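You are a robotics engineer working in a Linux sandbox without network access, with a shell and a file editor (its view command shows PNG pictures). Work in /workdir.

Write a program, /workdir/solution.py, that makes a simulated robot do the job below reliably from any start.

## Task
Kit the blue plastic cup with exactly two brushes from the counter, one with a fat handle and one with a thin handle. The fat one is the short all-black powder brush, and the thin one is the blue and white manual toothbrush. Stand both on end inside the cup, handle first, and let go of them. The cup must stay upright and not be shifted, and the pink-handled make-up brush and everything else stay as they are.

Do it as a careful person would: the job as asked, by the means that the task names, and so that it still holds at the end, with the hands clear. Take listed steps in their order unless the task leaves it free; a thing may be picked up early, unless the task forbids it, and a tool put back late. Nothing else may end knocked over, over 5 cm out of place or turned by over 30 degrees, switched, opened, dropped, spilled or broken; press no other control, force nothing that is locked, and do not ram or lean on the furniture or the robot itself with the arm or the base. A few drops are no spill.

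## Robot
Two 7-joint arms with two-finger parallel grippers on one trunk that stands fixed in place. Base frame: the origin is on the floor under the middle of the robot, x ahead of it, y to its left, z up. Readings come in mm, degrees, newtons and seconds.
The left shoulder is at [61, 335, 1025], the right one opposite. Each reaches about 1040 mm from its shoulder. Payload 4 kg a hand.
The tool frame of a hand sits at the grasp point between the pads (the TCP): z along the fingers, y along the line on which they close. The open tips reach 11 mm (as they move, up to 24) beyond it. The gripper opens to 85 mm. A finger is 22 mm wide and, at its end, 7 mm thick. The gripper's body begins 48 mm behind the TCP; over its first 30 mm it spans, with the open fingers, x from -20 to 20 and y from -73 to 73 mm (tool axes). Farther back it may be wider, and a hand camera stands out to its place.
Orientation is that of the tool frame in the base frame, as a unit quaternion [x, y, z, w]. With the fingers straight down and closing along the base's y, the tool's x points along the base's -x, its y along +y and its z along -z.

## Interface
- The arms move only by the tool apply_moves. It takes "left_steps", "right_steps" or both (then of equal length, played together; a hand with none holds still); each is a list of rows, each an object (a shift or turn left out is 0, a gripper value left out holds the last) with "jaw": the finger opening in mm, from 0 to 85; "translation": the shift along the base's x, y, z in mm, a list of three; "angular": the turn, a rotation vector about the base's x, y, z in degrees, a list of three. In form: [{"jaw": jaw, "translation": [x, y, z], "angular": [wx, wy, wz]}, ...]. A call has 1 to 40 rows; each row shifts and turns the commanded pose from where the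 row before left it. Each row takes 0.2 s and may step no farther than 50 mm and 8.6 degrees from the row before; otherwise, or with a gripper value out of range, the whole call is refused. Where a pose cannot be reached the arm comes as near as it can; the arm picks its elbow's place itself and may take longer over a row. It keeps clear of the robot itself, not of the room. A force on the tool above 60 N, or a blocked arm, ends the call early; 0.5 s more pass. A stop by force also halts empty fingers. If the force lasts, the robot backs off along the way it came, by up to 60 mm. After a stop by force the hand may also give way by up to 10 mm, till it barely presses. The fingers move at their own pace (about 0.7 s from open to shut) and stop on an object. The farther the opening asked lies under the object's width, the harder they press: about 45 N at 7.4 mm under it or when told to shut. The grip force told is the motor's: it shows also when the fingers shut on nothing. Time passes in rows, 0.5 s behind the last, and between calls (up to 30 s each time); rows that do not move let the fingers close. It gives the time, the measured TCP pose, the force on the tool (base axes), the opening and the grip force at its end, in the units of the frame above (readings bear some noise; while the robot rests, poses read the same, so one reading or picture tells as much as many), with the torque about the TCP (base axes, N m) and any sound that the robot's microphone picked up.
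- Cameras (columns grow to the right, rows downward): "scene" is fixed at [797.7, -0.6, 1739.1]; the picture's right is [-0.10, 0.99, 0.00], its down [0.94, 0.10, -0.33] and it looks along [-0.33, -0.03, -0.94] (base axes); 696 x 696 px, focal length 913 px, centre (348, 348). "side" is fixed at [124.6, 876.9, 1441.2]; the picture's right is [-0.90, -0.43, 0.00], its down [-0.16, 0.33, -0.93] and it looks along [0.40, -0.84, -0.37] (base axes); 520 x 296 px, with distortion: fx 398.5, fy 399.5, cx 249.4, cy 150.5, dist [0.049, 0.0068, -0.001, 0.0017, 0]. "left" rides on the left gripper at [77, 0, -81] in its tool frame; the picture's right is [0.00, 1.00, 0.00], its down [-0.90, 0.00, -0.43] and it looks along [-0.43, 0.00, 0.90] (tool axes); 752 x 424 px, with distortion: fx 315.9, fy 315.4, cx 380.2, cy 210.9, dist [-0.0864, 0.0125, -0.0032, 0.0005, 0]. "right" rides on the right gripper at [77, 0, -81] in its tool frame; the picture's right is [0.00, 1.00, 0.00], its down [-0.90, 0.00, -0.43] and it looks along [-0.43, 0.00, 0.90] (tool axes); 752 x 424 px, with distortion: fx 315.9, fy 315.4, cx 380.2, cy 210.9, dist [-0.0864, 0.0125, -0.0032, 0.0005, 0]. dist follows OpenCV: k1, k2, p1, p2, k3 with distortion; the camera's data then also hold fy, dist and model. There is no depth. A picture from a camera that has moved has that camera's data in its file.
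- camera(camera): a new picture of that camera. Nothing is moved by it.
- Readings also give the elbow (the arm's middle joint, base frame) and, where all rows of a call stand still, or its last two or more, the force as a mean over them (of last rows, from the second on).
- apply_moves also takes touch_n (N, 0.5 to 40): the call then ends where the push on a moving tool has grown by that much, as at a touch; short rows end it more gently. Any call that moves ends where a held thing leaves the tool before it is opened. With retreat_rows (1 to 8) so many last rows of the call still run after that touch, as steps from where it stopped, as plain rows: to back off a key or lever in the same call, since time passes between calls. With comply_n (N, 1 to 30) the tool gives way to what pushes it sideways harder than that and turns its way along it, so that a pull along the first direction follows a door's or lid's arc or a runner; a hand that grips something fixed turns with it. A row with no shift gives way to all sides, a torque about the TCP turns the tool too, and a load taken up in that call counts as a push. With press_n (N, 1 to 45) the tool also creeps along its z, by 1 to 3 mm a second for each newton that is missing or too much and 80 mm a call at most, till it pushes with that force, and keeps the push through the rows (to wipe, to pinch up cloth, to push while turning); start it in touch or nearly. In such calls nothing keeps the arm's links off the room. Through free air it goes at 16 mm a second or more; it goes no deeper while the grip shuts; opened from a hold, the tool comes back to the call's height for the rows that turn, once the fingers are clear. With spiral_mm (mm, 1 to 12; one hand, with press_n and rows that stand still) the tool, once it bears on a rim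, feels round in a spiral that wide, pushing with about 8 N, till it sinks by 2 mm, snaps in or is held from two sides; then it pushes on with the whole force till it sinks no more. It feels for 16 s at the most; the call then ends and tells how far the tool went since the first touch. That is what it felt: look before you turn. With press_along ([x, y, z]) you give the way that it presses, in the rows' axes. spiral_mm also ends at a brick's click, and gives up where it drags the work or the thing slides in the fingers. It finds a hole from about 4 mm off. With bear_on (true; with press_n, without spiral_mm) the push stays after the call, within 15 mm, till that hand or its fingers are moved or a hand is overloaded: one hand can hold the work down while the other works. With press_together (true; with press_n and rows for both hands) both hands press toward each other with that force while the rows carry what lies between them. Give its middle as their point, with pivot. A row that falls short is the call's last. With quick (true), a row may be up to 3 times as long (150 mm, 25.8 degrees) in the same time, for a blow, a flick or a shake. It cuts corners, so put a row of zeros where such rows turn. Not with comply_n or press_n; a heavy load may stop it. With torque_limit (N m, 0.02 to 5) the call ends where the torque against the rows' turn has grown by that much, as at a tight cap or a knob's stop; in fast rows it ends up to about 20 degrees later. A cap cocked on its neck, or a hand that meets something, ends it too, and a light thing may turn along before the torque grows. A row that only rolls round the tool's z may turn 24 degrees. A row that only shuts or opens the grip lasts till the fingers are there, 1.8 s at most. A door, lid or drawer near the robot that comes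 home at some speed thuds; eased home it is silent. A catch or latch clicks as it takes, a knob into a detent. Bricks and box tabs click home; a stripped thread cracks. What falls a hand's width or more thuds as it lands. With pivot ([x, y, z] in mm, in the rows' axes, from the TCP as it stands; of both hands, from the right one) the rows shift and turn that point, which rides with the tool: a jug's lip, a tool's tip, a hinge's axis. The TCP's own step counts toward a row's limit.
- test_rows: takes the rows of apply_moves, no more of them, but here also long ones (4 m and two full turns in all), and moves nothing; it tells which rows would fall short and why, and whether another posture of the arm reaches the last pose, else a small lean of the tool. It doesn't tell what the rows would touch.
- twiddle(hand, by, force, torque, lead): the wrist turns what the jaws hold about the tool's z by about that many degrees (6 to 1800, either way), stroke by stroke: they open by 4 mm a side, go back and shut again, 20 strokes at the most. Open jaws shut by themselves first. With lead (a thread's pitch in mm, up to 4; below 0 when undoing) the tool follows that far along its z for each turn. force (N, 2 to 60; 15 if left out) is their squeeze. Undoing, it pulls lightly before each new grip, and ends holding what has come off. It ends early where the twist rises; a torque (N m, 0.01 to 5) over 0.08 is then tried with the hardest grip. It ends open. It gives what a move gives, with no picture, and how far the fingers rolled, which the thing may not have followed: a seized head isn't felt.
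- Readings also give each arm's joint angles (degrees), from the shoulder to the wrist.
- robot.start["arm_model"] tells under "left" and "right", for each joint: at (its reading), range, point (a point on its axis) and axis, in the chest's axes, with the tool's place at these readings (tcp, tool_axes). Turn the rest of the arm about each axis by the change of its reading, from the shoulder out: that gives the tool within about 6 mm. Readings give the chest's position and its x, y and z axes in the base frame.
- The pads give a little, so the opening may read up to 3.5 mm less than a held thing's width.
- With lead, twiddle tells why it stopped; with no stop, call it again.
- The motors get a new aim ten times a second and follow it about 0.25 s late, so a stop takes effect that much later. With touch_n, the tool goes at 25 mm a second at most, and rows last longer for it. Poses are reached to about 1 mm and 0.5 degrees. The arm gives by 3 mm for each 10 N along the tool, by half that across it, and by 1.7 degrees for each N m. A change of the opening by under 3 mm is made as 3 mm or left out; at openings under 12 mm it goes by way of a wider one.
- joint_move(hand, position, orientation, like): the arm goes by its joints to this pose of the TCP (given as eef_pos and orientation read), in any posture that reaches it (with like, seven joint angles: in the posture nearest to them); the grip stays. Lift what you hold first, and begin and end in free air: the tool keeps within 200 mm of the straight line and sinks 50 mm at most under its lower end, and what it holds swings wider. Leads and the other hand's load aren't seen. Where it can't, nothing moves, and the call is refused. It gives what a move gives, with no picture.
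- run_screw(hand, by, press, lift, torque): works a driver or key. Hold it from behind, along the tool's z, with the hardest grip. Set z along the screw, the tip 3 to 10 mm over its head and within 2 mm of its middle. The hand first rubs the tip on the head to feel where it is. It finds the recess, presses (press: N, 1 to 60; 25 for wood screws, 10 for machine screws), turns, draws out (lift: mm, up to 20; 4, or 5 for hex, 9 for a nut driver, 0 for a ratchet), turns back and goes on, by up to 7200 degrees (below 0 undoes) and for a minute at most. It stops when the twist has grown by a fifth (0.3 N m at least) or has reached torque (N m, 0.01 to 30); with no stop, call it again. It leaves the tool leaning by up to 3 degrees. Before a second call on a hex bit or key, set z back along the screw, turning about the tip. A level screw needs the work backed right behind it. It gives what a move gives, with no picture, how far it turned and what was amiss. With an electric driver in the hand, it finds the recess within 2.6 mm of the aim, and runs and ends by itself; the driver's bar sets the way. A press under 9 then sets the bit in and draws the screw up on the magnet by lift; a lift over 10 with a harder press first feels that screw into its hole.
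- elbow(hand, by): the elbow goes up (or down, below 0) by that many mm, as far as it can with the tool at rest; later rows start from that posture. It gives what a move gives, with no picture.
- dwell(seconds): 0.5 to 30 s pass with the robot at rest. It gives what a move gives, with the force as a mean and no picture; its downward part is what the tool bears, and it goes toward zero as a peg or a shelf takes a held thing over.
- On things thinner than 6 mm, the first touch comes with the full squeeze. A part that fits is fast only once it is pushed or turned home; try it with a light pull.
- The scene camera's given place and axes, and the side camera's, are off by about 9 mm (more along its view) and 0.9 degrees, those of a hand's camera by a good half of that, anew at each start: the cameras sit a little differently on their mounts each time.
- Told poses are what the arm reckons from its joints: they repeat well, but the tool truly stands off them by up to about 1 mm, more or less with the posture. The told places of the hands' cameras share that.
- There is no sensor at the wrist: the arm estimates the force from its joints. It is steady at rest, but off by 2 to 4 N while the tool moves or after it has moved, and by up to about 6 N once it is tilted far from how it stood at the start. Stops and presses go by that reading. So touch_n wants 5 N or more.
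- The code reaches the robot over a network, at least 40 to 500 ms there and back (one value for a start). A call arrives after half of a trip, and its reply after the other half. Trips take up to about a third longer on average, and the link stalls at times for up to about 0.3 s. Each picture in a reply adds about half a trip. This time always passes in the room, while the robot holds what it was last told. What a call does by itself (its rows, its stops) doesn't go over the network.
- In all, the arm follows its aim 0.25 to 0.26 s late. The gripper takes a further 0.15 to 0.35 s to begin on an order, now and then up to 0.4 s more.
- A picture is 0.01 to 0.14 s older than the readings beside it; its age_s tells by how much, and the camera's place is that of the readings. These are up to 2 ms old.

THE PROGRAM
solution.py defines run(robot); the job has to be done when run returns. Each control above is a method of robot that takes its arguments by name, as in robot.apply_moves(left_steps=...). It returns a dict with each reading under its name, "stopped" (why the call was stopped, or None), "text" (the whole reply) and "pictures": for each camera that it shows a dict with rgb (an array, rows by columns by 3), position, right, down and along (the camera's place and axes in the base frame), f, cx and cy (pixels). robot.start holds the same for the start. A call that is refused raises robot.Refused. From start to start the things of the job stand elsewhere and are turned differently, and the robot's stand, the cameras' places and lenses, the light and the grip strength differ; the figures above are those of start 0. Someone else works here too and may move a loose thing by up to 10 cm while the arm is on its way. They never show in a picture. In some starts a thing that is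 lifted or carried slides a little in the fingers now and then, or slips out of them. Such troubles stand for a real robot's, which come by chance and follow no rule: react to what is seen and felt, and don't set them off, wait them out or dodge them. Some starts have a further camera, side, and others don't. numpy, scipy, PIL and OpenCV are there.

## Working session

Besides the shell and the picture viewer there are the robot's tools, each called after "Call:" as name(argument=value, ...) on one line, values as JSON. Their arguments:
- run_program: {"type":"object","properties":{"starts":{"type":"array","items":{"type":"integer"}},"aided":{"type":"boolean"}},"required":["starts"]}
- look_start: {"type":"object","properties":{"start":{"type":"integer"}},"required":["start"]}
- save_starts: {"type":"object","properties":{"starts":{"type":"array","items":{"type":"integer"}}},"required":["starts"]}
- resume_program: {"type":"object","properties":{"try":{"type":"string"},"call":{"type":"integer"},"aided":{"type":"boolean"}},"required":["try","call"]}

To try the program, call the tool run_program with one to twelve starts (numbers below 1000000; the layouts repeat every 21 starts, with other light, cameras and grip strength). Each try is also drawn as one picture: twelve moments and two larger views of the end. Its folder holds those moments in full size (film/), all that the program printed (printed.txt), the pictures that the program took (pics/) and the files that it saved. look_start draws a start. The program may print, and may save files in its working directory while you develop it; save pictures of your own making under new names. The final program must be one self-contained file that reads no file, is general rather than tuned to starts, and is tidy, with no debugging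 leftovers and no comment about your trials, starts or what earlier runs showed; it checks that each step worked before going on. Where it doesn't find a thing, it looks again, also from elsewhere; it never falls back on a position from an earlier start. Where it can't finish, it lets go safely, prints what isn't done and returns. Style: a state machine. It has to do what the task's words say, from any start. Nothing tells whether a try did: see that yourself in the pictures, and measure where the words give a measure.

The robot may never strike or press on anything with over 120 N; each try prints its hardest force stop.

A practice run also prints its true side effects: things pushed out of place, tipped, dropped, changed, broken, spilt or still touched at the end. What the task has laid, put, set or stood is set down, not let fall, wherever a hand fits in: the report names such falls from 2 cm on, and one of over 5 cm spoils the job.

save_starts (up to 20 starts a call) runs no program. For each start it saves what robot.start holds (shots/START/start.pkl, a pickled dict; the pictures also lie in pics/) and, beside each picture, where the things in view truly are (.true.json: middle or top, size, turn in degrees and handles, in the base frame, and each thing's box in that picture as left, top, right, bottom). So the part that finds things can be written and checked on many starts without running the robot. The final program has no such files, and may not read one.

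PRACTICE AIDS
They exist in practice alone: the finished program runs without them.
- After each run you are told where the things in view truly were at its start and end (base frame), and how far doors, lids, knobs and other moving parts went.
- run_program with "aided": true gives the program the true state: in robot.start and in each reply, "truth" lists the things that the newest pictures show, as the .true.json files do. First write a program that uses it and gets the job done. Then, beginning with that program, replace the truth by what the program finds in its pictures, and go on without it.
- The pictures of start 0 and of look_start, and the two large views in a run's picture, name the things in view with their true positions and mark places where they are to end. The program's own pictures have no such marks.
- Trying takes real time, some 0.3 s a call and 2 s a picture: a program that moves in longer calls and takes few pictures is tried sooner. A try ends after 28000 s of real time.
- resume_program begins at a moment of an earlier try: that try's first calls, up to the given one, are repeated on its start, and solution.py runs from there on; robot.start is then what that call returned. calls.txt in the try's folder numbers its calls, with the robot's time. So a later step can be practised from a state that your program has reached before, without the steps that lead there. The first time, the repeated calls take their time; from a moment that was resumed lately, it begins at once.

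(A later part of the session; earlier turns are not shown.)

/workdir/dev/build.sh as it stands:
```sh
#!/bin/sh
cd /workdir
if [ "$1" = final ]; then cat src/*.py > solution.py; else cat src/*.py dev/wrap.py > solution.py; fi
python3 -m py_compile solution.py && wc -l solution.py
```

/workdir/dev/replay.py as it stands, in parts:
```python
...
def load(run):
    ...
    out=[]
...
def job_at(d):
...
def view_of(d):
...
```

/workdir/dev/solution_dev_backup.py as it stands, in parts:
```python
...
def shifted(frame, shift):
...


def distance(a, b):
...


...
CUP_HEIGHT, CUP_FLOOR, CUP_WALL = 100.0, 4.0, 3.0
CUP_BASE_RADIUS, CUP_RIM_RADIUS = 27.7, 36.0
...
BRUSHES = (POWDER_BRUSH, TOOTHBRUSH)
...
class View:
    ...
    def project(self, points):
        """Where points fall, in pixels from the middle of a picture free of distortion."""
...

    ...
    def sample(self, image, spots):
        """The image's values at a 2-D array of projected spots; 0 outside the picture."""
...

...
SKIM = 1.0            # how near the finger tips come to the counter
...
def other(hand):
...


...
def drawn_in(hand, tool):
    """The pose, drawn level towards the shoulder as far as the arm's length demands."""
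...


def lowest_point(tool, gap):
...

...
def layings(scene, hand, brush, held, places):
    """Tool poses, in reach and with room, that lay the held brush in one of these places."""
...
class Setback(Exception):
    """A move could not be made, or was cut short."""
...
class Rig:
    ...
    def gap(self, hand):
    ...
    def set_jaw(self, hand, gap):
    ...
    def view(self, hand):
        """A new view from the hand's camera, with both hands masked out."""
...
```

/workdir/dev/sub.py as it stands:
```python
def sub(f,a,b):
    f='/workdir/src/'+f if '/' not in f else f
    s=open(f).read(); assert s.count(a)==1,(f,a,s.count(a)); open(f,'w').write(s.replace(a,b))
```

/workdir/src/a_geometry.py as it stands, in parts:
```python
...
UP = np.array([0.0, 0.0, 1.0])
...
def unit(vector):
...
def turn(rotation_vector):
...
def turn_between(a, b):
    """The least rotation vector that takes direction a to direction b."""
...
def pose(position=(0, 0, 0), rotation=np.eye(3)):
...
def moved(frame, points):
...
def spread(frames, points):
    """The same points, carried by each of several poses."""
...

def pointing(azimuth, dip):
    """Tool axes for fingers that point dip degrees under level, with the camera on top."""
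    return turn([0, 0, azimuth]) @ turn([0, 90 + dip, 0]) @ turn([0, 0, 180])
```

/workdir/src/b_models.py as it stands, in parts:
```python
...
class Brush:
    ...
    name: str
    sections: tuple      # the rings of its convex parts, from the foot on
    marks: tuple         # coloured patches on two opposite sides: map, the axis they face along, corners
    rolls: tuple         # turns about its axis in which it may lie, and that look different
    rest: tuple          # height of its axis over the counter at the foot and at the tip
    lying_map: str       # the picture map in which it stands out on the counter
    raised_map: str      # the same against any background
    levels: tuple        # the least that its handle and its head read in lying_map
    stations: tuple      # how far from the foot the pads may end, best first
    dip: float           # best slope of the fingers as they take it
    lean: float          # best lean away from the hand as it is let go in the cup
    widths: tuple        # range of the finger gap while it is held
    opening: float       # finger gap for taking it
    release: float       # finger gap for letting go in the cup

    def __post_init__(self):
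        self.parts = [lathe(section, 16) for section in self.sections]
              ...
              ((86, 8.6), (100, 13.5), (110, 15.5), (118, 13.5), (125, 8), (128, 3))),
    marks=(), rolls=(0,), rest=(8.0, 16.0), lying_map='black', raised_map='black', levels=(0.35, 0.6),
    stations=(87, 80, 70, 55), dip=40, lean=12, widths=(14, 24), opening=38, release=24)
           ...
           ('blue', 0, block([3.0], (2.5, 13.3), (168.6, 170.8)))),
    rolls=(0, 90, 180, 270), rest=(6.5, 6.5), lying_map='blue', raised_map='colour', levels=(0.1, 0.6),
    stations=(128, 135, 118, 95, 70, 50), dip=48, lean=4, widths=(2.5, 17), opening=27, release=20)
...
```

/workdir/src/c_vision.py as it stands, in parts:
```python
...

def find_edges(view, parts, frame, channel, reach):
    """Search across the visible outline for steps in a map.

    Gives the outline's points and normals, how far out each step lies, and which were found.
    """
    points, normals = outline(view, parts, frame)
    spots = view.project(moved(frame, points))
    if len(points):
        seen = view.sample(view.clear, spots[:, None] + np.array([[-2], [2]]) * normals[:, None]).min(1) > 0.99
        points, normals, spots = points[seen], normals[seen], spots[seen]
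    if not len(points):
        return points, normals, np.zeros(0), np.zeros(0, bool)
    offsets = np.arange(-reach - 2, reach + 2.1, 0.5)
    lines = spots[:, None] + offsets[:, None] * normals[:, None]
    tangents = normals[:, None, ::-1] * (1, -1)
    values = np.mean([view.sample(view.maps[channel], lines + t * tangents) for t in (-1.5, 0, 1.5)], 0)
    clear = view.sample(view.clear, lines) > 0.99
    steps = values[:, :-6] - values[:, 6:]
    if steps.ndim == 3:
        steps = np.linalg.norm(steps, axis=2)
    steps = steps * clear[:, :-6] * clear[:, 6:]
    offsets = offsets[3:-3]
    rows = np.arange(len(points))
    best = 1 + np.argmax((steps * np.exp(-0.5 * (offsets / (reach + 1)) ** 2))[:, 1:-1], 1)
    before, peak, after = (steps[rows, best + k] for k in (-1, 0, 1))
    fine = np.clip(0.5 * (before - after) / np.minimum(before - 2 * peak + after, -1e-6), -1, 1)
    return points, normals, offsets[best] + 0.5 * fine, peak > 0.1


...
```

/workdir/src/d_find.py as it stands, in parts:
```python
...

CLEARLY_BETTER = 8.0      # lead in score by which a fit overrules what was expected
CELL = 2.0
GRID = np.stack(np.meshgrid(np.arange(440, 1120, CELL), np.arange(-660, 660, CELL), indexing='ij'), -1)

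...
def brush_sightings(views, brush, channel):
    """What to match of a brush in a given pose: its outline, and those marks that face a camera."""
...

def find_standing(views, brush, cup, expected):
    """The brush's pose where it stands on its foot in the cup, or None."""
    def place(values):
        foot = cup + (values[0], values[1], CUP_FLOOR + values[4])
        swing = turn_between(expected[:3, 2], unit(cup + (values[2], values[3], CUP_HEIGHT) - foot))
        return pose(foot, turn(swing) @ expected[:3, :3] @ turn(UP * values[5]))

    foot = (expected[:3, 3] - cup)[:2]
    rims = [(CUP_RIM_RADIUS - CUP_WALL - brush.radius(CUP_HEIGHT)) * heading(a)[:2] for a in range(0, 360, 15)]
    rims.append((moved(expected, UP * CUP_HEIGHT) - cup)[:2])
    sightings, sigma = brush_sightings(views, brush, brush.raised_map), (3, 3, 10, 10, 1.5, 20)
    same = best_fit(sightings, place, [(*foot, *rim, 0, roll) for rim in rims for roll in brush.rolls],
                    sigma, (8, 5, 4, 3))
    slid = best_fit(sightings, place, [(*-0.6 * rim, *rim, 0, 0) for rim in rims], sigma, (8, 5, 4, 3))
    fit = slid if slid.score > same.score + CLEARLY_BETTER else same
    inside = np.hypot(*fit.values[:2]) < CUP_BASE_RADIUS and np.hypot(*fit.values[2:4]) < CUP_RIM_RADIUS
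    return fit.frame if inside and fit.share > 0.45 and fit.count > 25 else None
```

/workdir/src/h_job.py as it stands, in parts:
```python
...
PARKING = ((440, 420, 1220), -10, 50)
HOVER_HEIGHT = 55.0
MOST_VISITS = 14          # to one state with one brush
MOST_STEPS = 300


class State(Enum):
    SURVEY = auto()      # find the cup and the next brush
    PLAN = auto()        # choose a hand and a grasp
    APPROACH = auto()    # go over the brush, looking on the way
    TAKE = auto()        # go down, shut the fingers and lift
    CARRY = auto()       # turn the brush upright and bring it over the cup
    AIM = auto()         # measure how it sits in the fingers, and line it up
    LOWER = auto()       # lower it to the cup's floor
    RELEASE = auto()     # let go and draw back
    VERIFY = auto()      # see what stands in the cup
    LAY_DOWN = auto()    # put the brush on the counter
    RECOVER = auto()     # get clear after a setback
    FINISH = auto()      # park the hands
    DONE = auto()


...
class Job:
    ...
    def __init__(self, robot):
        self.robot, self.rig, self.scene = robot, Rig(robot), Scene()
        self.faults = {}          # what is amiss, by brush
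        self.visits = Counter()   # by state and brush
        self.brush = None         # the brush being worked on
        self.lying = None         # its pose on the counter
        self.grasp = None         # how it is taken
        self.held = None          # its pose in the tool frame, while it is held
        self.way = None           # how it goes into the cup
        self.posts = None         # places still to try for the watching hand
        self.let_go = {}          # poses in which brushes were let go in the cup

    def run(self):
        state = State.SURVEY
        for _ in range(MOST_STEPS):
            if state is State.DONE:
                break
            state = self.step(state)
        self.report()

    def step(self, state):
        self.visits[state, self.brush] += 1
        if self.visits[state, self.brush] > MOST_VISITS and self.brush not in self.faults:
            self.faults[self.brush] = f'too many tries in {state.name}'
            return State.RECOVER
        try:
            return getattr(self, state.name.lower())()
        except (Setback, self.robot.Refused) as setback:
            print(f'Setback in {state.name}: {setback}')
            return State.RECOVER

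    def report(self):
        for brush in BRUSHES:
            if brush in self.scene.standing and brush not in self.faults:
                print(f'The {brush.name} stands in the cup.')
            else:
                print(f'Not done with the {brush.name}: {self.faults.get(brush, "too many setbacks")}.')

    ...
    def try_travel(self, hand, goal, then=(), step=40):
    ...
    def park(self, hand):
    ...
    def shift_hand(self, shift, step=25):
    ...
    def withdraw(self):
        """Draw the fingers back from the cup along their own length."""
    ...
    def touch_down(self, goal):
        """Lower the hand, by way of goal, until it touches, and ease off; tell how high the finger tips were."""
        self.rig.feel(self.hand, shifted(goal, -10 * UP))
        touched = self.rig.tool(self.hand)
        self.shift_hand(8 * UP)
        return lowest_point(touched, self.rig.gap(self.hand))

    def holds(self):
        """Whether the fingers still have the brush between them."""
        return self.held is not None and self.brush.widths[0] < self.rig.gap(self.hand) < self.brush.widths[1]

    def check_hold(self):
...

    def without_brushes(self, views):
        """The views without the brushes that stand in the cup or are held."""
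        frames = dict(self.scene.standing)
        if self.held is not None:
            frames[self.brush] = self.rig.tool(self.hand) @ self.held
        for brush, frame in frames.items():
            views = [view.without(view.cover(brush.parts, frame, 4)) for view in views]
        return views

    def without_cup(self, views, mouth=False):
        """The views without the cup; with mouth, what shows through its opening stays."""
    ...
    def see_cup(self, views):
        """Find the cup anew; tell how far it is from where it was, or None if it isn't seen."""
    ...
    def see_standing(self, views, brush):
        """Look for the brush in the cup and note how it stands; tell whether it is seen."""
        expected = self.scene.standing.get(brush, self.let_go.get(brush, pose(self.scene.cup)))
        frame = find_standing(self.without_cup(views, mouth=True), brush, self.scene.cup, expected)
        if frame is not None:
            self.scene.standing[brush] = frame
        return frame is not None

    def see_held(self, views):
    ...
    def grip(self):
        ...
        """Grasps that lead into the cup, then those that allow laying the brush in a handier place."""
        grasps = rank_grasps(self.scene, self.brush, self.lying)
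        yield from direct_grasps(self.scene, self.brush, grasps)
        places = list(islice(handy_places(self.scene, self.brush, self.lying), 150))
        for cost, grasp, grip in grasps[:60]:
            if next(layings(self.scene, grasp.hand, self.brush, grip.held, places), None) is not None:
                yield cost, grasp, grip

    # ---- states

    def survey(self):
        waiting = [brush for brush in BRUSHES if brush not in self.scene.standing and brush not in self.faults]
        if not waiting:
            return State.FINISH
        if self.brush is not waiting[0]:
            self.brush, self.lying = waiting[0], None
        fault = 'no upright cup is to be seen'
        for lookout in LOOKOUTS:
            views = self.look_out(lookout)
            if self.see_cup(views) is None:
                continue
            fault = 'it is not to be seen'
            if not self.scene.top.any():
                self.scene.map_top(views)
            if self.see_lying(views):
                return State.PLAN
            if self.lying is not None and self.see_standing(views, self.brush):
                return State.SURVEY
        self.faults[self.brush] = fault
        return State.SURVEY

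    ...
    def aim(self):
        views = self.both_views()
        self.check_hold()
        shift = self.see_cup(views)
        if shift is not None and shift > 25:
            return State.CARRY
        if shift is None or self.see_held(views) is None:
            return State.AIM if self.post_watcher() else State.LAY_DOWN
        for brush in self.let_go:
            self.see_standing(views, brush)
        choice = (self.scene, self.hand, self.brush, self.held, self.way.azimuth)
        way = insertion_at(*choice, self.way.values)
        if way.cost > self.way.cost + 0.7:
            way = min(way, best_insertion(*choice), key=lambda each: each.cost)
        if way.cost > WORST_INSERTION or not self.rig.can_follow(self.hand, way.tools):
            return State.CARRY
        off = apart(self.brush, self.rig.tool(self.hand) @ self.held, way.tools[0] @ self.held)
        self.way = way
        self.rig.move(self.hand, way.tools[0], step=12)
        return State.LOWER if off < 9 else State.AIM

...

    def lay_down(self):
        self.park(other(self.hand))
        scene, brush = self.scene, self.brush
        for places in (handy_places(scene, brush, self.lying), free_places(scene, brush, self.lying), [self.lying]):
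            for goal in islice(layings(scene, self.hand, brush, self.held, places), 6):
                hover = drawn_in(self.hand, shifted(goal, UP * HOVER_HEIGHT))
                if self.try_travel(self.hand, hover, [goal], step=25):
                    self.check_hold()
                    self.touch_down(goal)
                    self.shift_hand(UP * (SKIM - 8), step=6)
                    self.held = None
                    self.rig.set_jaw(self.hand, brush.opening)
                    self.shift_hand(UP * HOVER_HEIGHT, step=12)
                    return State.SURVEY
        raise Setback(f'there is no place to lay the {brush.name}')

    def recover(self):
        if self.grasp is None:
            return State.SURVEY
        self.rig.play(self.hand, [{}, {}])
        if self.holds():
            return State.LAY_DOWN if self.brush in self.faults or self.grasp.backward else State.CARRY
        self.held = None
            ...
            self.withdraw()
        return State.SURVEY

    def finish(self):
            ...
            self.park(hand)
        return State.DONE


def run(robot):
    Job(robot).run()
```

View /workdir/view/m.png

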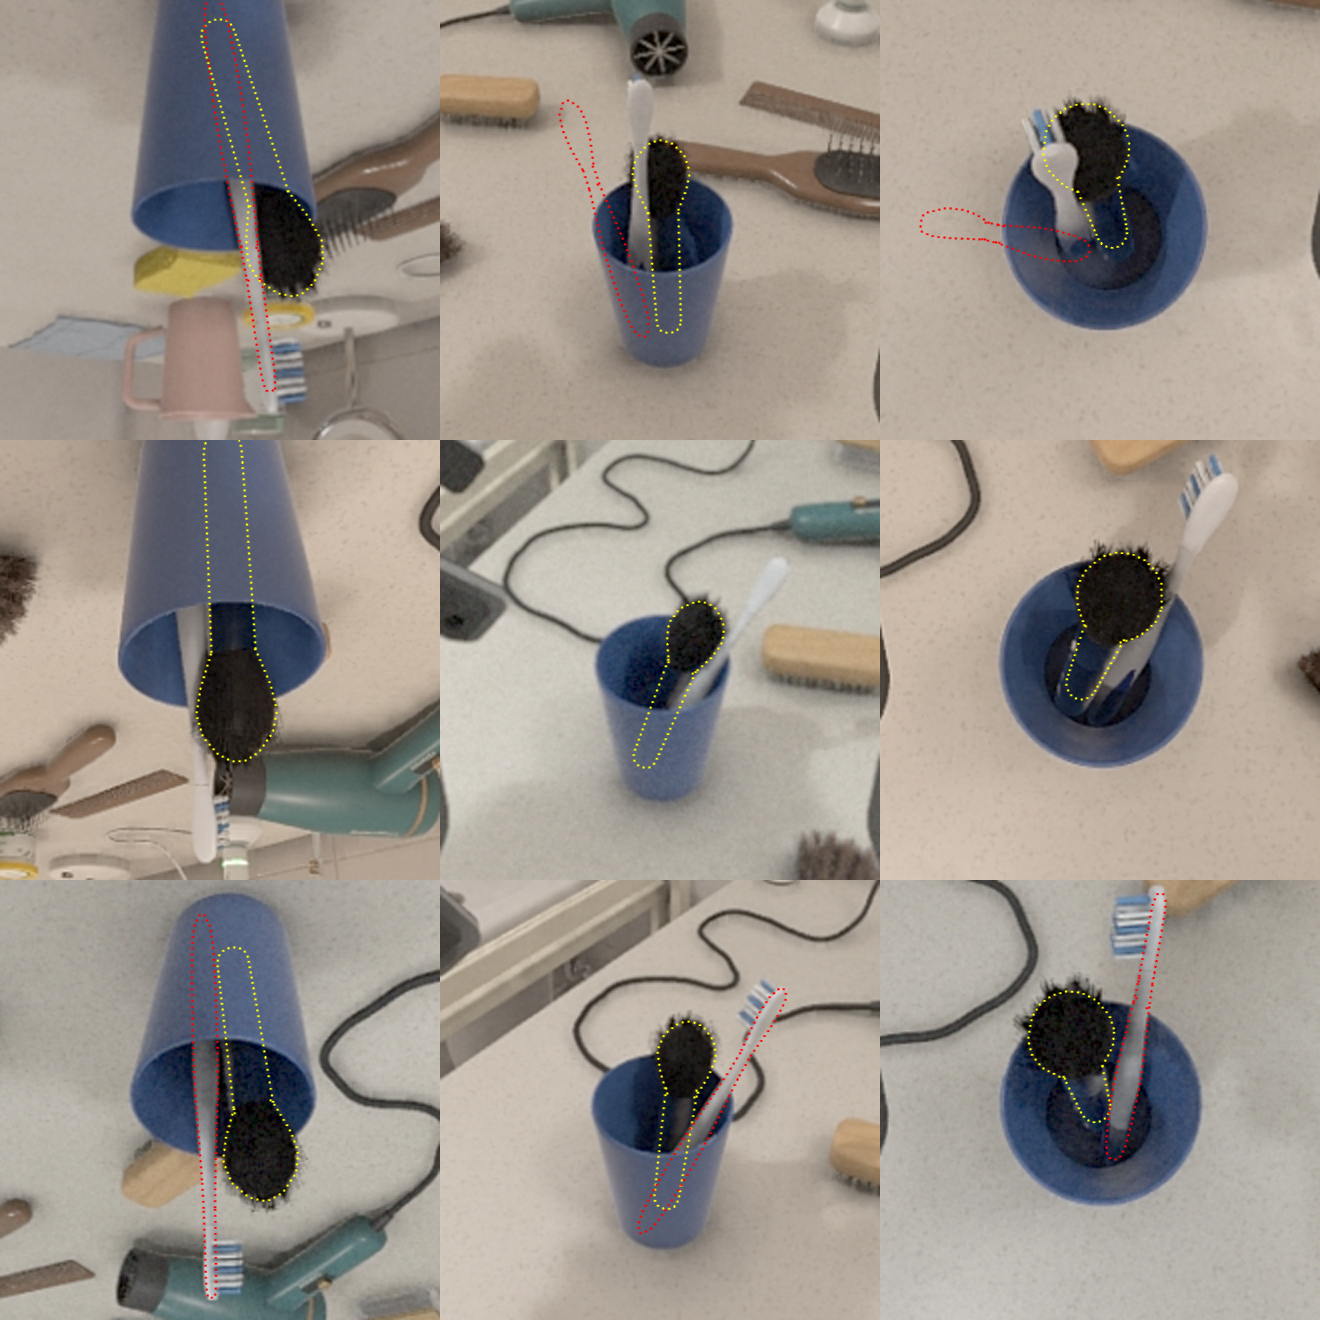

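```bash
cd /workdir && cp -r src src_v2 && python3 - <<'EOF'
exec(open('dev/sub.py').read())
s=open('src/d_find.py').read()
i=s.index('def find_standing')
s=s[:i]+'''def ridge_contrast(view, brush, frames):
    """How much the brush's axis, in each of these poses, differs in the view from what lies on both its sides."""
    spines = spread(frames, brush.spine)
    aside = unit(np.cross(frames[:, None, :3, 2], spines - view.frame[:3, 3])) * (brush.radii[:, None] + 2)
    spots = [view.project(spines + side * aside) for side in (0, -1, 1)]
    middle, *sides = [view.sample(view.maps['colour'], each) for each in spots]
    steps = np.min([np.linalg.norm(middle - side, axis=2) for side in sides], 0)
    return np.sum(np.minimum(steps, 0.3) * view.sample(view.clear, spots[0]), 1)


def find_standing(views, brush, cup, expected):
    """The brush's pose in the cup: on its expected foot, unless another fits clearly better; or None."""
    def place(values):
        foot = cup + (values[0], values[1], CUP_FLOOR + values[4])
        swing = turn_between(expected[:3, 2], unit(cup + (values[2], values[3], CUP_HEIGHT) - foot))
        return pose(foot, turn(swing) @ expected[:3, :3] @ turn(UP * values[5]))

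    def search(feet):
        leans = [(*foot, *rim) for foot in feet for rim in rims]
        frames = np.array([place((*lean, 0, 0)) for lean in leans])
        likely = np.argsort(-sum(ridge_contrast(view, brush, frames) for view in views))[:12]
        starts = [(*leans[k], 0, roll) for k in likely for roll in brush.rolls]
        return best_fit(brush_sightings(views, brush, brush.raised_map), place, starts,
                        (3, 3, 10, 10, 1.5, 20), (8, 5, 4, 3))

    rims = lattice(CUP_RIM_RADIUS - CUP_WALL, 3)
    same = search([(expected[:3, 3] - cup)[:2]])
    slid = search(lattice(CUP_BASE_RADIUS - CUP_WALL - 2, 7))
    fit = slid if slid.score > same.score + CLEARLY_BETTER else same
    inside = np.hypot(*fit.values[:2]) < CUP_BASE_RADIUS and np.hypot(*fit.values[2:4]) < CUP_RIM_RADIUS
    return fit.frame if inside and fit.share > 0.45 and fit.count > 25 else None
'''
open('src/d_find.py','w').write(s)
sub('a_geometry.py','''def pointing(azimuth, dip):''','''def lattice(radius, spacing):
    """Evenly spaced points in a circle round the origin."""
    steps = spacing * np.arange(-(radius // spacing), radius // spacing + 1)
    return [point for point in product(steps, steps) if np.hypot(*point) < radius]


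def pointing(azimuth, dip):''')
sub('h_job.py','''    def without_brushes(self, views):
        """The views without the brushes that stand in the cup or are held."""
        frames = dict(self.scene.standing)
''','''    def without_brushes(self, views, sought=None):
        """The views without the brushes that stand in the cup or are held, but for the one sought."""
        frames = {brush: frame for brush, frame in self.scene.standing.items() if brush is not sought}
''')
sub('h_job.py','''        frame = find_standing(self.without_cup(views, mouth=True), brush, self.scene.cup, expected)
''','''        views = self.without_cup(self.without_brushes(views, brush), mouth=True)
        frame = find_standing(views, brush, self.scene.cup, expected)
''')
EOF
cat > dev/t21.py <<'EOF'
# standing fits, true and false, against truth
exec(open('/workdir/dev/replay.py').read())
from multiprocessing import Pool
np.set_printoptions(precision=1)
def one(run):
    D=load(run); out=[]; fits=[]
    global best_fit
    bf=best_fit
    def spy(*a,**k):
        f=bf(*a,**k); fits.append(f); return f
    best_fit=spy
    groups=[]
    for i,d in enumerate(D):
        if len(d['corrections'])<2: continue
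        if groups and d['state']==D[i-1]['state'] and d['brush']==D[i-1]['brush']: groups[-1].append(i)
        else: groups.append([i])
    for g in groups:
        d=D[g[-1]]
        if d['state'] not in('SURVEY','VERIFY','AIM') or d['cup'] is None: continue
        if d['state']=='AIM' and not d['standing']: continue
        j=job_at(d); views=[view_of(D[i]) for i in g[-(3 if d['state']=='VERIFY' else 2):]]; j.see_cup(views)
        for b in BRUSHES:
            true=b in j.let_go
            if not true and d['state']=='AIM': continue
            fits.clear(); t0=time.time(); r=j.see_standing(views,b); t=d['truth'].get(b.name); e=''
            if true and r and t:
                f=j.scene.standing[b]; e=f"err {moved(f,UP*b.length/2)-t['centre']} tilt {np.degrees(np.arccos(f[2,2])):.0f} / {min(t['tilt'],180-t['tilt'])}"
            if not true: j.scene.standing.pop(b,None)
            out.append(f"{'T' if true else 'F'} {b.name[:5]} {d['state']:6} {run[-3:]} {r} "+' '.join(f'{f.share:.2f}/{f.count}' for f in fits)+f' {e} {time.time()-t0:.1f}s')
    best_fit=bf
    return out
if __name__=='__main__':
    with Pool(2) as p:
        for o in p.imap(one,sys.argv[1:]): print('\n'.join(o),flush=True)
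EOF
OMP_NUM_THREADS=1 timeout 570 python3 dev/t21.py runs/012_* > view/t21.txt 2>&1; sort view/t21.txt
```

```text
F tooth SURVEY 106 False 0.30/16 0.40/18  2.0s
F tooth SURVEY 108 False 0.20/31 0.27/32  2.5s
F tooth SURVEY 109 False 0.15/21 0.20/15  2.3s
F tooth SURVEY 110 False 0.25/30 0.45/10  2.3s
F tooth SURVEY 110 False 0.30/32 0.33/21  2.3s
F tooth SURVEY 111 False 0.27/32 0.41/33  2.3s
F tooth SURVEY 112 False 0.25/20 0.17/32  2.4s
F tooth SURVEY 113 False 0.14/11 0.14/8  2.3s
F tooth SURVEY 114 False 0.15/21 0.22/15  2.2s
F tooth SURVEY 116 False 0.16/17 0.21/16  2.4s
F tooth SURVEY 116 False 0.16/24 0.22/14  2.4s
F tooth SURVEY 116 False 0.17/20 0.18/19  2.4s
F tooth SURVEY 116 False 0.18/21 0.11/10  2.4s
F tooth SURVEY 117 False 0.24/26 0.19/31  2.4s
F tooth SURVEY 117 False 0.28/31 0.18/29  2.4s
F tooth SURVEY 117 False 0.31/22 0.22/33  2.5s
F tooth SURVEY 119 False 0.19/22 0.11/10  2.4s
F tooth SURVEY 119 False 0.20/24 0.27/28  2.5s
F tooth SURVEY 120 False 0.08/12 0.21/14  2.4s
F tooth SURVEY 120 False 0.10/15 0.19/13  2.4s
F tooth VERIFY 106 False 0.26/36 0.38/45  3.3s
F tooth VERIFY 108 False 0.18/30 0.28/30  3.3s
F tooth VERIFY 109 False 0.23/30 0.31/32  3.3s
F tooth VERIFY 110 False 0.24/36 0.32/46  3.4s
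F tooth VERIFY 111 False 0.21/40 0.27/40  3.3s
F tooth VERIFY 112 False 0.30/33 0.25/28  3.1s
F tooth VERIFY 113 False 0.20/32 0.24/41  3.3s
F tooth VERIFY 114 False 0.20/26 0.25/33  3.3s
F tooth VERIFY 116 False 0.27/35 0.31/34  3.3s
F tooth VERIFY 117 False 0.22/40 0.32/37  3.3s
F tooth VERIFY 119 False 0.24/49 0.26/35  3.3s
F tooth VERIFY 120 False 0.35/65 0.25/57  3.6s
T powde AIM    106 True 0.83/67 0.62/48 err [ 1.7 -0.2 -0.6] tilt 17 / 18 1.2s
T powde AIM    108 True 0.69/38 0.65/37 err [ 1.1  0.4 -0.8] tilt 19 / 20 1.1s
T powde AIM    109 False 0.16/11 0.20/13  1.2s
T powde AIM    110 True 0.62/36 0.68/42 err [2.3 0.8 0.3] tilt 14 / 16 1.2s
T powde AIM    111 True 0.72/38 0.14/8 err [ 1.7 -0.3  1.6] tilt 17 / 17 1.1s
T powde AIM    112 True 0.65/32 0.69/34 err [1.8 0.4 0.1] tilt 18 / 18 1.2s
T powde AIM    113 False 0.33/17 0.38/23  1.1s
T powde AIM    114 False 0.78/25 0.76/25  1.2s
T powde AIM    116 True 0.64/35 0.73/44 err [5.7 5.1 1.4] tilt 7 / 18 1.2s
T powde AIM    117 True 0.76/63 0.62/49 err [ 0.1 -1.2  1.1] tilt 12 / 13 1.2s
T powde AIM    119 True 0.75/53 0.66/46 err [1.7 0.  0.1] tilt 16 / 17 1.2s
T powde AIM    120 True 0.71/56 0.23/15 err [ 2.6  0.8 -0.3] tilt 17 / 19 1.2s
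T powde SURVEY 106 True 0.71/60 0.66/53 err [2.  0.7 1.3] tilt 16 / 18 1.2s
T powde SURVEY 108 True 0.81/60 0.75/60 err [-0.1  1.6  0.7] tilt 18 / 20 1.2s
T powde SURVEY 109 True 0.85/53 0.83/53 err [-0.3  5.9 -1.7] tilt 19 / 17 1.2s
T powde SURVEY 110 True 0.64/49 0.60/48 err [ 3.  -0.4  2.1] tilt 14 / 16 1.2s
T powde SURVEY 110 True 0.67/51 0.65/50 err [ 3.  -0.7  2.3] tilt 14 / 16 1.2s
T powde SURVEY 111 True 0.80/59 0.52/39 err [ 2.  -1.3  2.4] tilt 15 / 17 1.2s
T powde SURVEY 112 True 0.63/45 0.74/53 err [ 4.7 -1.   1.1] tilt 12 / 18 1.2s
T powde SURVEY 112 True 0.83/44 0.69/40 err [ 3.6 -1.4  1.5] tilt 15 / 21 1.1s
T powde SURVEY 113 True 0.74/49 0.74/48 err [-1.3  2.4 -1.3] tilt 17 / 16 1.2s
T powde SURVEY 114 True 0.84/49 0.88/49 err [ 0.   5.7 -1.8] tilt 20 / 18 1.2s
T powde SURVEY 116 True 0.77/58 0.63/48 err [ 1.1 -1.   0.8] tilt 16 / 18 1.1s
T powde SURVEY 116 True 0.80/59 0.75/56 err [ 1.1 -1.4  0.7] tilt 15 / 18 1.1s
T powde SURVEY 116 True 0.81/60 0.83/59 err [ 0.8 -1.2  0.2] tilt 16 / 18 1.1s
T powde SURVEY 116 True 0.81/61 0.74/54 err [ 0.8 -1.   0.4] tilt 16 / 18 1.2s
T powde SURVEY 117 True 0.73/67 0.43/36 err [ 0.5 -1.4  2. ] tilt 12 / 13 1.1s
T powde SURVEY 117 True 0.79/71 0.40/32 err [ 0.5 -1.2  1.9] tilt 12 / 13 1.1s
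T powde SURVEY 117 True 0.80/72 0.63/52 err [ 0.4 -1.6  1.9] tilt 12 / 13 1.2s
T powde SURVEY 119 True 0.76/68 0.57/46 err [2.1 0.5 1.7] tilt 16 / 17 1.2s
T powde SURVEY 119 True 0.82/70 0.65/58 err [2.3 0.7 1.3] tilt 16 / 17 1.2s
T powde SURVEY 120 True 0.73/41 0.75/50 err [ 0.7  1.6 -1.4] tilt 20 / 19 1.2s
T powde SURVEY 120 True 0.82/46 0.75/49 err [ 0.1  3.4 -2.7] tilt 22 / 19 1.2s
T powde VERIFY 106 True 0.54/61 0.46/50 err [ 1.3 -2.6 -0.3] tilt 15 / 18 1.4s
T powde VERIFY 106 True 0.56/66 0.24/23 err [0.4 0.  0.6] tilt 17 / 18 1.4s
T powde VERIFY 108 True 0.52/63 0.41/45 err [1.3 1.1 0.2] tilt 20 / 20 1.5s
T powde VERIFY 108 True 0.57/55 0.43/43 err [-0.5  2.5 -0.1] tilt 17 / 21 1.4s
T powde VERIFY 109 True 0.56/61 0.45/47 err [0.9 2.5 1.1] tilt 16 / 17 1.5s
T powde VERIFY 109 True 0.60/53 0.51/46 err [-1.2  4.3  0.4] tilt 14 / 17 1.5s
T powde VERIFY 110 True 0.46/48 0.54/52 err [3.9 0.5 0.4] tilt 14 / 16 1.4s
T powde VERIFY 110 True 0.66/81 0.18/23 err [1.5 0.2 1.5] tilt 15 / 16 1.5s
T powde VERIFY 111 True 0.55/66 0.53/56 err [ 1.3 -0.   0.9] tilt 17 / 17 1.4s
T powde VERIFY 111 True 0.58/64 0.21/19 err [1.8 1.7 2.7] tilt 14 / 17 1.4s
T powde VERIFY 112 True 0.65/73 0.36/36 err [ 3.8 -2.9  0.8] tilt 17 / 21 1.4s
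T powde VERIFY 112 True 0.65/83 0.30/25 err [1.5 0.2 0.4] tilt 19 / 18 1.3s
T powde VERIFY 113 False 0.32/30 0.40/39  1.3s
T powde VERIFY 113 True 0.57/63 0.20/23 err [0.5 0.9 0.8] tilt 15 / 16 1.5s
T powde VERIFY 114 False 0.35/34 0.41/42  1.4s
T powde VERIFY 114 True 0.67/69 0.52/54 err [2.2 2.3 0.9] tilt 16 / 18 1.4s
T powde VERIFY 116 False 0.27/28 0.20/20  1.5s
T powde VERIFY 116 True 0.70/79 0.60/63 err [ 1.3 -0.5  1.4] tilt 17 / 18 1.4s
T powde VERIFY 117 False 0.39/40 0.33/32  1.4s
T powde VERIFY 117 True 0.46/55 0.52/53 err [-1.   0.8  1.7] tilt 13 / 13 1.5s
T powde VERIFY 119 False 0.28/28 0.32/33  1.4s
T powde VERIFY 119 True 0.63/78 0.65/64 err [1.4 0.3 1.2] tilt 17 / 17 1.4s
T powde VERIFY 120 False 0.43/48 0.31/33  1.4s
T powde VERIFY 120 True 0.53/60 0.30/28 err [2.2 2.6 0.5] tilt 17 / 19 1.4s
T tooth SURVEY 112 True 0.52/28 0.22/18 err [-6.8  4.4 10.1] tilt 6 / 28 2.5s
T tooth VERIFY 106 True 0.57/94 0.54/51 err [ 4.6 -4.9  3.8] tilt 20 / 29 3.1s
T tooth VERIFY 108 True 0.66/92 0.66/88 err [-6.6 -4.7 -2.4] tilt 23 / 27 2.8s
T tooth VERIFY 109 True 0.74/135 0.82/155 err [-3.1 -2.1 -0.4] tilt 27 / 28 3.4s
T tooth VERIFY 110 True 0.87/81 0.56/55 err [-3.  -1.8 -0.4] tilt 7 / 7 3.0s
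T tooth VERIFY 111 True 0.72/111 0.72/99 err [-3.3 -3.8  1.3] tilt 26 / 28 3.0s
T tooth VERIFY 112 True 0.58/57 0.51/89 err [-3.  -2.9 -0.6] tilt 26 / 28 3.0s
T tooth VERIFY 113 True 0.79/166 0.79/168 err [-0.1 -3.7 -1.3] tilt 26 / 28 3.5s
T tooth VERIFY 114 True 0.63/96 0.83/150 err [-3.   2.4  1.4] tilt 28 / 29 3.4s
T tooth VERIFY 116 True 0.91/144 0.89/143 err [-5.3 -2.2 -0. ] tilt 11 / 13 3.1s
T tooth VERIFY 117 True 0.77/157 0.78/159 err [-0.8 -6.2 -0.3] tilt 26 / 28 3.7s
T tooth VERIFY 119 True 0.45/68 0.35/33 err [-3.7  3.   2.4] tilt 21 / 28 3.0s
T tooth VERIFY 120 True 0.71/125 0.58/101 err [ 0.1 -6.4 -0.7] tilt 24 / 28 3.1s
```

```bash
cd /workdir && python3 - <<'EOF'
exec(open('dev/sub.py').read())
sub('d_find.py','''    middle, *sides = [view.sample(view.maps['colour'], each) for each in spots]
    steps = np.min([np.linalg.norm(middle - side, axis=2) for side in sides], 0)
    return np.sum(np.minimum(steps, 0.3) * view.sample(view.clear, spots[0]), 1)
''','''    middle, *sides = [view.sample(view.maps[brush.raised_map], each) for each in spots]
    steps = np.min([step_between(middle, side) for side in sides], 0)
    return np.sum(np.clip(steps, 0, 0.3) * view.sample(view.clear, spots[0]), 1)
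''')
sub('c_vision.py','''def find_edges(view''','''def step_between(inside, outside):
    """How far a map's samples drop from inside to outside; in a map of colours, how far they differ."""
    return inside - outside if inside.ndim == 2 else np.linalg.norm(inside - outside, axis=2)


def find_edges(view''')
sub('c_vision.py','''    steps = values[:, :-6] - values[:, 6:]
    if steps.ndim == 3:
        steps = np.linalg.norm(steps, axis=2)
    steps = steps * clear[:, :-6] * clear[:, 6:]
''','''    steps = step_between(values[:, :-6], values[:, 6:]) * clear[:, :-6] * clear[:, 6:]
''')
sub('d_find.py',"for view in views))[:12]","for view in views))[:60:4]")
EOF
OMP_NUM_THREADS=1 timeout 570 python3 dev/t21.py runs/012_* > view/t21.txt 2>&1; sort view/t21.txt | grep -v 'T powde SURVEY'
```

```text
F tooth SURVEY 106 False 0.36/16 0.40/17  2.4s
F tooth SURVEY 108 False 0.18/28 0.24/28  2.9s
F tooth SURVEY 109 False 0.23/16 0.18/13  2.6s
F tooth SURVEY 110 False 0.24/27 0.33/19  2.4s
F tooth SURVEY 110 False 0.26/27 0.29/19  2.5s
F tooth SURVEY 111 False 0.26/28 0.41/33  2.7s
F tooth SURVEY 112 False 0.32/24 0.30/21  2.9s
F tooth SURVEY 113 False 0.42/10 0.16/9  2.5s
F tooth SURVEY 114 False 0.22/11 0.21/14  2.7s
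F tooth SURVEY 116 False 0.13/13 0.20/24  2.9s
F tooth SURVEY 116 False 0.17/18 0.19/19  2.8s
F tooth SURVEY 116 False 0.25/24 0.19/24  2.8s
F tooth SURVEY 116 False 0.26/27 0.19/22  2.9s
F tooth SURVEY 117 False 0.21/29 0.23/35  2.8s
F tooth SURVEY 117 False 0.26/25 0.20/30  3.0s
F tooth SURVEY 117 False 0.28/30 0.22/30  2.9s
F tooth SURVEY 119 False 0.17/26 0.30/31  2.8s
F tooth SURVEY 119 False 0.20/24 0.25/27  2.9s
F tooth SURVEY 120 False 0.13/13 0.10/11  2.7s
F tooth SURVEY 120 False 0.18/9 0.14/10  2.7s
F tooth VERIFY 106 False 0.29/40 0.35/48  3.8s
F tooth VERIFY 108 False 0.30/29 0.37/41  3.7s
F tooth VERIFY 109 False 0.18/43 0.29/36  3.7s
F tooth VERIFY 110 False 0.23/27 0.39/46  3.8s
F tooth VERIFY 111 False 0.23/43 0.28/43  3.8s
F tooth VERIFY 112 False 0.24/32 0.29/27  3.5s
F tooth VERIFY 113 False 0.24/33 0.24/41  3.7s
F tooth VERIFY 114 False 0.19/34 0.24/45  3.8s
F tooth VERIFY 116 False 0.20/37 0.28/37  4.0s
F tooth VERIFY 117 False 0.19/35 0.32/37  3.7s
F tooth VERIFY 119 False 0.28/44 0.24/31  3.8s
F tooth VERIFY 120 False 0.24/52 0.31/59  4.1s
T powde AIM    106 True 0.83/67 0.78/60 err [ 1.7 -0.1 -0.7] tilt 17 / 18 1.1s
T powde AIM    108 True 0.68/39 0.70/37 err [ 1.   0.7 -0.4] tilt 19 / 20 1.1s
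T powde AIM    109 True 0.63/31 0.60/29 err [1.2 2.5 0.8] tilt 15 / 17 1.1s
T powde AIM    110 True 0.62/36 0.68/42 err [2.3 0.8 0.3] tilt 14 / 16 1.1s
T powde AIM    111 True 0.72/38 0.73/38 err [ 1.7 -0.3  1.6] tilt 17 / 17 1.1s
T powde AIM    112 True 0.65/32 0.76/38 err [1.8 0.4 0.1] tilt 18 / 18 1.2s
T powde AIM    113 True 0.73/46 0.66/43 err [ 1.3  0.6 -0.1] tilt 15 / 16 1.1s
T powde AIM    114 False 0.78/25 0.79/26  1.1s
T powde AIM    116 True 0.70/39 0.73/44 err [ 1.1 -0.3  0.9] tilt 16 / 18 1.1s
T powde AIM    117 True 0.76/64 0.74/60 err [ 0.2 -1.3  0.7] tilt 13 / 13 1.2s
T powde AIM    119 True 0.74/50 0.68/47 err [ 1.6 -0.   0.2] tilt 16 / 17 1.1s
T powde AIM    120 True 0.71/57 0.68/54 err [ 2.5  0.8 -0.3] tilt 17 / 19 1.1s
T powde VERIFY 106 True 0.52/66 0.59/71 err [ 0.6 -0.1  0.2] tilt 17 / 18 1.5s
T powde VERIFY 106 True 0.70/86 0.73/83 err [ 2.7 -0.7 -0.3] tilt 15 / 18 1.4s
T powde VERIFY 108 True 0.53/66 0.65/74 err [4.6 5.3 1.6] tilt 12 / 20 1.4s
T powde VERIFY 108 True 0.62/59 0.64/62 err [-1.1  2.5 -0.1] tilt 18 / 21 1.4s
T powde VERIFY 109 True 0.57/60 0.58/62 err [0.6 2.6 1. ] tilt 16 / 17 1.5s
T powde VERIFY 109 True 0.59/55 0.63/57 err [-0.8  4.2  0.6] tilt 14 / 17 1.3s
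T powde VERIFY 110 True 0.49/50 0.54/55 err [4.6 0.5 0.1] tilt 14 / 16 1.3s
T powde VERIFY 110 True 0.67/82 0.63/79 err [1.5 0.2 1.5] tilt 15 / 16 1.4s
T powde VERIFY 111 True 0.54/68 0.53/64 err [ 2.2 -0.2  0.8] tilt 18 / 17 1.4s
T powde VERIFY 111 True 0.58/64 0.57/64 err [1.9 1.8 2.7] tilt 14 / 17 1.4s
T powde VERIFY 112 True 0.65/83 0.65/81 err [1.5 0.2 0.4] tilt 19 / 18 1.4s
T powde VERIFY 112 True 0.68/79 0.74/85 err [ 5.4 -3.8  1.2] tilt 14 / 21 1.4s
T powde VERIFY 113 True 0.57/63 0.59/64 err [0.5 0.9 0.8] tilt 15 / 16 1.4s
T powde VERIFY 113 True 0.61/65 0.59/60 err [0.2 3.1 0.5] tilt 14 / 15 1.4s
T powde VERIFY 114 True 0.53/54 0.54/51 err [1.4 4.9 1.2] tilt 15 / 19 1.4s
T powde VERIFY 114 True 0.65/69 0.53/54 err [2.5 2.6 0.5] tilt 16 / 18 1.4s
T powde VERIFY 116 True 0.63/62 0.53/49 err [1.6 0.8 1.4] tilt 15 / 19 1.4s
T powde VERIFY 116 True 0.73/83 0.72/81 err [ 1.3 -0.3  1.5] tilt 17 / 18 1.4s
T powde VERIFY 117 True 0.46/55 0.44/51 err [-0.7  0.4  1.6] tilt 13 / 13 1.4s
T powde VERIFY 117 True 0.58/68 0.24/25 err [ 1.1 -1.5  1.4] tilt 12 / 13 1.4s
T powde VERIFY 119 True 0.62/68 0.62/67 err [3.7 4.1 1.6] tilt 15 / 21 1.4s
T powde VERIFY 119 True 0.62/76 0.68/75 err [1.6 0.3 1.3] tilt 17 / 17 1.4s
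T powde VERIFY 120 False 0.44/51 0.45/46  1.4s
T powde VERIFY 120 True 0.53/60 0.58/59 err [2.2 2.6 0.5] tilt 17 / 19 1.3s
T tooth SURVEY 112 True 0.76/34 0.32/26 err [ 2.5 -3.6  7.8] tilt 14 / 28 2.7s
T tooth VERIFY 106 True 0.57/97 0.81/126 err [-1.9 -2.2 -0. ] tilt 28 / 29 3.7s
T tooth VERIFY 108 True 0.66/90 0.62/75 err [-6.7 -4.8 -2.4] tilt 23 / 27 3.3s
T tooth VERIFY 109 True 0.57/109 0.81/154 err [-3.3 -1.7 -0.3] tilt 27 / 28 3.8s
T tooth VERIFY 110 True 0.91/88 0.67/57 err [-3.3 -1.9 -0.2] tilt 7 / 7 3.4s
T tooth VERIFY 111 True 0.73/113 0.53/85 err [-3.2 -3.8  1.3] tilt 26 / 28 3.5s
T tooth VERIFY 112 True 0.52/66 0.73/98 err [-1.4 -1.2  1.6] tilt 26 / 28 3.5s
T tooth VERIFY 113 True 0.79/165 0.79/167 err [-0.2 -3.6 -1.3] tilt 27 / 28 3.8s
T tooth VERIFY 114 True 0.63/93 0.81/148 err [-2.8  2.2  1.5] tilt 27 / 29 3.8s
T tooth VERIFY 116 True 0.87/138 0.90/143 err [-5.3 -2.2 -0. ] tilt 11 / 13 3.4s
T tooth VERIFY 117 True 0.65/134 0.79/166 err [ 0.8 -7.7 -0.6] tilt 25 / 28 4.0s
T tooth VERIFY 119 True 0.60/92 0.59/84 err [4.1 1.3 4. ] tilt 23 / 28 3.5s
T tooth VERIFY 120 True 0.64/87 0.58/101 err [-4.8 -4.8  0.3] tilt 21 / 28 3.4s
```

```bash
cd /workdir && python3 - <<'EOF'
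exec(open('dev/sub.py').read())
sub('d_find.py','''    fit = slid if slid.score > same.score + CLEARLY_BETTER else same
    inside = np.hypot(*fit.values[:2]) < CUP_BASE_RADIUS and np.hypot(*fit.values[2:4]) < CUP_RIM_RADIUS
    return fit.frame if inside and fit.share > 0.45 and fit.count > 25 else None
''','''    fit = slid if slid.score > 1.5 * same.score else same
    inside = np.hypot(*fit.values[:2]) < CUP_BASE_RADIUS and np.hypot(*fit.values[2:4]) < CUP_RIM_RADIUS
    return fit.frame if inside and fit.share > brush.shown and fit.count > 20 else None
''')
sub('d_find.py','''CLEARLY_BETTER = 8.0      # lead in score by which a fit overrules what was expected
CELL = 2.0
GRID''','''CELL = 2.0    # of the grid on which the space before the robot is seen from above
GRID''')
sub('d_find.py','same.score + CLEARLY_BETTER','same.score + 8')
sub('b_models.py','''    stations: tuple      # how''','''    shown: float         # the least share of its outline that shows when it stands in the cup
    stations: tuple      # how''')
sub('b_models.py',"levels=(0.35, 0.6),","levels=(0.35, 0.6), shown=0.35,")
sub('b_models.py',"levels=(0.1, 0.6),","levels=(0.1, 0.6), shown=0.48,")

# the job's endings
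sub('h_job.py','''HOVER_HEIGHT = 55.0
MOST_VISITS = 14          # to one state with one brush
MOST_STEPS = 300
''','''HOVER_HEIGHT = 55.0
EASE_OFF = 8.0            # how far the hand rises after touching the counter
MOST_VISITS = 16          # to one state with one brush
MOST_SETBACKS = 20
''')
sub('h_job.py','''    FINISH = auto()      # park the hands
''','''    FINISH = auto()      # park the hands
    GIVE_UP = auto()     # put down whatever is held, where the hand is
''')
sub('h_job.py','''        self.visits = Counter()   # by state and brush
''','''        self.visits = Counter()   # by state and brush
        self.setbacks = 0
''')
sub('h_job.py','''        for _ in range(MOST_STEPS):
            if state is State.DONE:
                break
            state = self.step(state)
''','''        while state is not State.DONE:
            state = self.step(state)
''')
sub('h_job.py','''        except (Setback, self.robot.Refused) as setback:
            print(f'Setback in {state.name}: {setback}')
            return State.RECOVER
''','''        except (Setback, self.robot.Refused, ValueError, cv2.error) as setback:
            print(f'Setback in {state.name}: {setback}')
            self.setbacks += 1
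            if state is State.GIVE_UP:
                return State.DONE
            return State.RECOVER if self.setbacks < MOST_SETBACKS else State.GIVE_UP
''')
sub('h_job.py',"if brush in self.scene.standing and brush not in self.faults:","if brush in self.scene.standing:")
sub('h_job.py',"        self.shift_hand(8 * UP)\n","        self.shift_hand(EASE_OFF * UP)\n")
sub('h_job.py','''            self.scene.standing[brush] = frame
''','''            self.scene.standing[brush] = frame
            self.let_go.setdefault(brush, frame)
''')
sub('h_job.py','''        self.see_cup(views)
        for brush in self.let_go:
            if self.see_standing(views, brush):
                self.faults.pop(brush, None)
            else:
                self.scene.standing.pop(brush, None)
''','''        shift = self.see_cup(views)
        if shift is not None and shift > 8:
            print(f'The cup has moved by {shift:.0f} mm.')
        for brush in self.let_go:
            if not self.see_standing(views, brush):
                self.scene.standing.pop(brush, None)
''')
s=open('src/h_job.py').read()
a=s.index('    def lay_down(self):'); b=s.index('    def recover(self):')
s=s[:a]+'''    def lay_down(self):
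        self.park(other(self.hand))
        for goal in self.resting_poses():
            hover = drawn_in(self.hand, shifted(goal, UP * HOVER_HEIGHT))
            if self.try_travel(self.hand, hover, [goal], step=25):
                self.check_hold()
                self.put_down(goal)
                return State.SURVEY
        raise Setback(f'there is no place to lay the {self.brush.name}')

'''+s[b:]
open('src/h_job.py','w').write(s)
sub('h_job.py','''    def holds(self):''','''    def put_down(self, goal):
        """Lower the held brush, by way of goal, until something is touched; let go and rise."""
        self.touch_down(goal)
        self.shift_hand(UP * (SKIM - EASE_OFF), step=6)
        self.held = None
        self.rig.set_jaw(self.hand, self.brush.opening)
        self.shift_hand(UP * HOVER_HEIGHT, step=12)

    def holds(self):''')
sub('h_job.py','''    # ---- states
''','''    def resting_poses(self):
        """Tool poses that lay the held brush in a handy place, in any free one, or back where it lay."""
        for places in (handy_places, free_places):
            found = places(self.scene, self.brush, self.lying)
            yield from islice(layings(self.scene, self.hand, self.brush, self.held, found), 6)
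        yield self.grip().tool

    # ---- states
''')
sub('h_job.py','''        return State.DONE


def run''','''        return State.DONE

    def give_up(self):
        print('Giving up: the hands are not parked.')
        if self.holds():
            tool = self.rig.tool(self.hand)
            self.put_down(shifted(tool, UP * (self.scene.counter - lowest_point(tool, self.rig.gap(self.hand)))))
        return State.DONE


def run''')
EOF
cat > dev/unused.py <<'EOF'
import ast,re,glob,collections
src=''.join(open(f).read() for f in sorted(glob.glob('/workdir/src/*.py')))
t=ast.parse(src); names=set()
for n in ast.walk(t):
    if isinstance(n,(ast.FunctionDef,ast.ClassDef)): names.add(n.name)
    if isinstance(n,ast.Name) and isinstance(n.ctx,ast.Store): names.add(n.id)
    if isinstance(n,ast.Attribute) and isinstance(n.ctx,ast.Store): names.add(n.attr)
    if isinstance(n,ast.arg): names.add(n.arg)
    if isinstance(n,ast.alias): names.add(n.name)
for n in sorted(names):
    if len(re.findall(r'\b'+n+r'\b',src))<2: print('once:',n)
L=src.split('\n')
for i,l in enumerate(L):
    if len(l)>120: print('long',i+1,len(l),l[:60])
    if l.startswith(('def ','class ','@','# -----')) and not L[i-1].startswith(('@',)) and not (L[i-1]=='' and (L[i-2]=='' or L[i-2].startswith('# ---'))): print('blank',i+1,l[:50])
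    if l=='' and i>2 and L[i-1]=='' and L[i-2]=='': print('3 blank',i+1)
EOF
python3 dev/unused.py; python3 -m pyflakes --version; python3 -m pycodestyle --version
```

```text
once: __post_init__
once: aim
once: approach
once: carry
once: finish
once: give_up
once: lay_down
once: numpy
once: recover
once: survey
once: verify
python3.13: No module named pyflakes
python3.13: No module named pycodestyle
```

```bash
cd /workdir && python3 - <<'EOF'
exec(open('dev/sub.py').read())
sub('h_job.py','''            self.scene.standing[brush] = frame
            self.let_go.setdefault(brush, frame)
''','''            self.scene.standing[brush] = frame
''')
sub('h_job.py','''        expected = self.scene.standing.get(brush, self.let_go.get(brush, pose(self.scene.cup)))
''','''        expected = self.scene.standing.get(brush, self.let_go[brush])
''')
sub('h_job.py',"if self.lying is not None and self.see_standing(views, self.brush):","if self.brush in self.let_go and self.see_standing(views, self.brush):")
sub('h_job.py','''        if self.brush is not waiting[0]:
            self.brush, self.lying = waiting[0], None
''','''        self.brush = waiting[0]
''')
sub('h_job.py','''        self.held = None
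        if distance(self.rig.tool(self.hand)[:3, 3], self.scene.cup + UP * CUP_HEIGHT) < 70:
            self.withdraw()
''','''        tool = self.rig.tool(self.hand)
        if self.held is not None and distance(tool[:2, 3], self.scene.cup[:2]) < 120:
            self.let_go[self.brush] = tool @ self.held
        self.held = None
        if distance(tool[:3, 3], self.scene.cup + UP * CUP_HEIGHT) < 70:
            self.withdraw()
''')
sub('h_job.py',"# poses in which brushes were let go in the cup","# poses in which brushes left the fingers in or over the cup")
EOF
dev/build.sh && python3 dev/unused.py | grep -v once
```

```text
1487 solution.py
```

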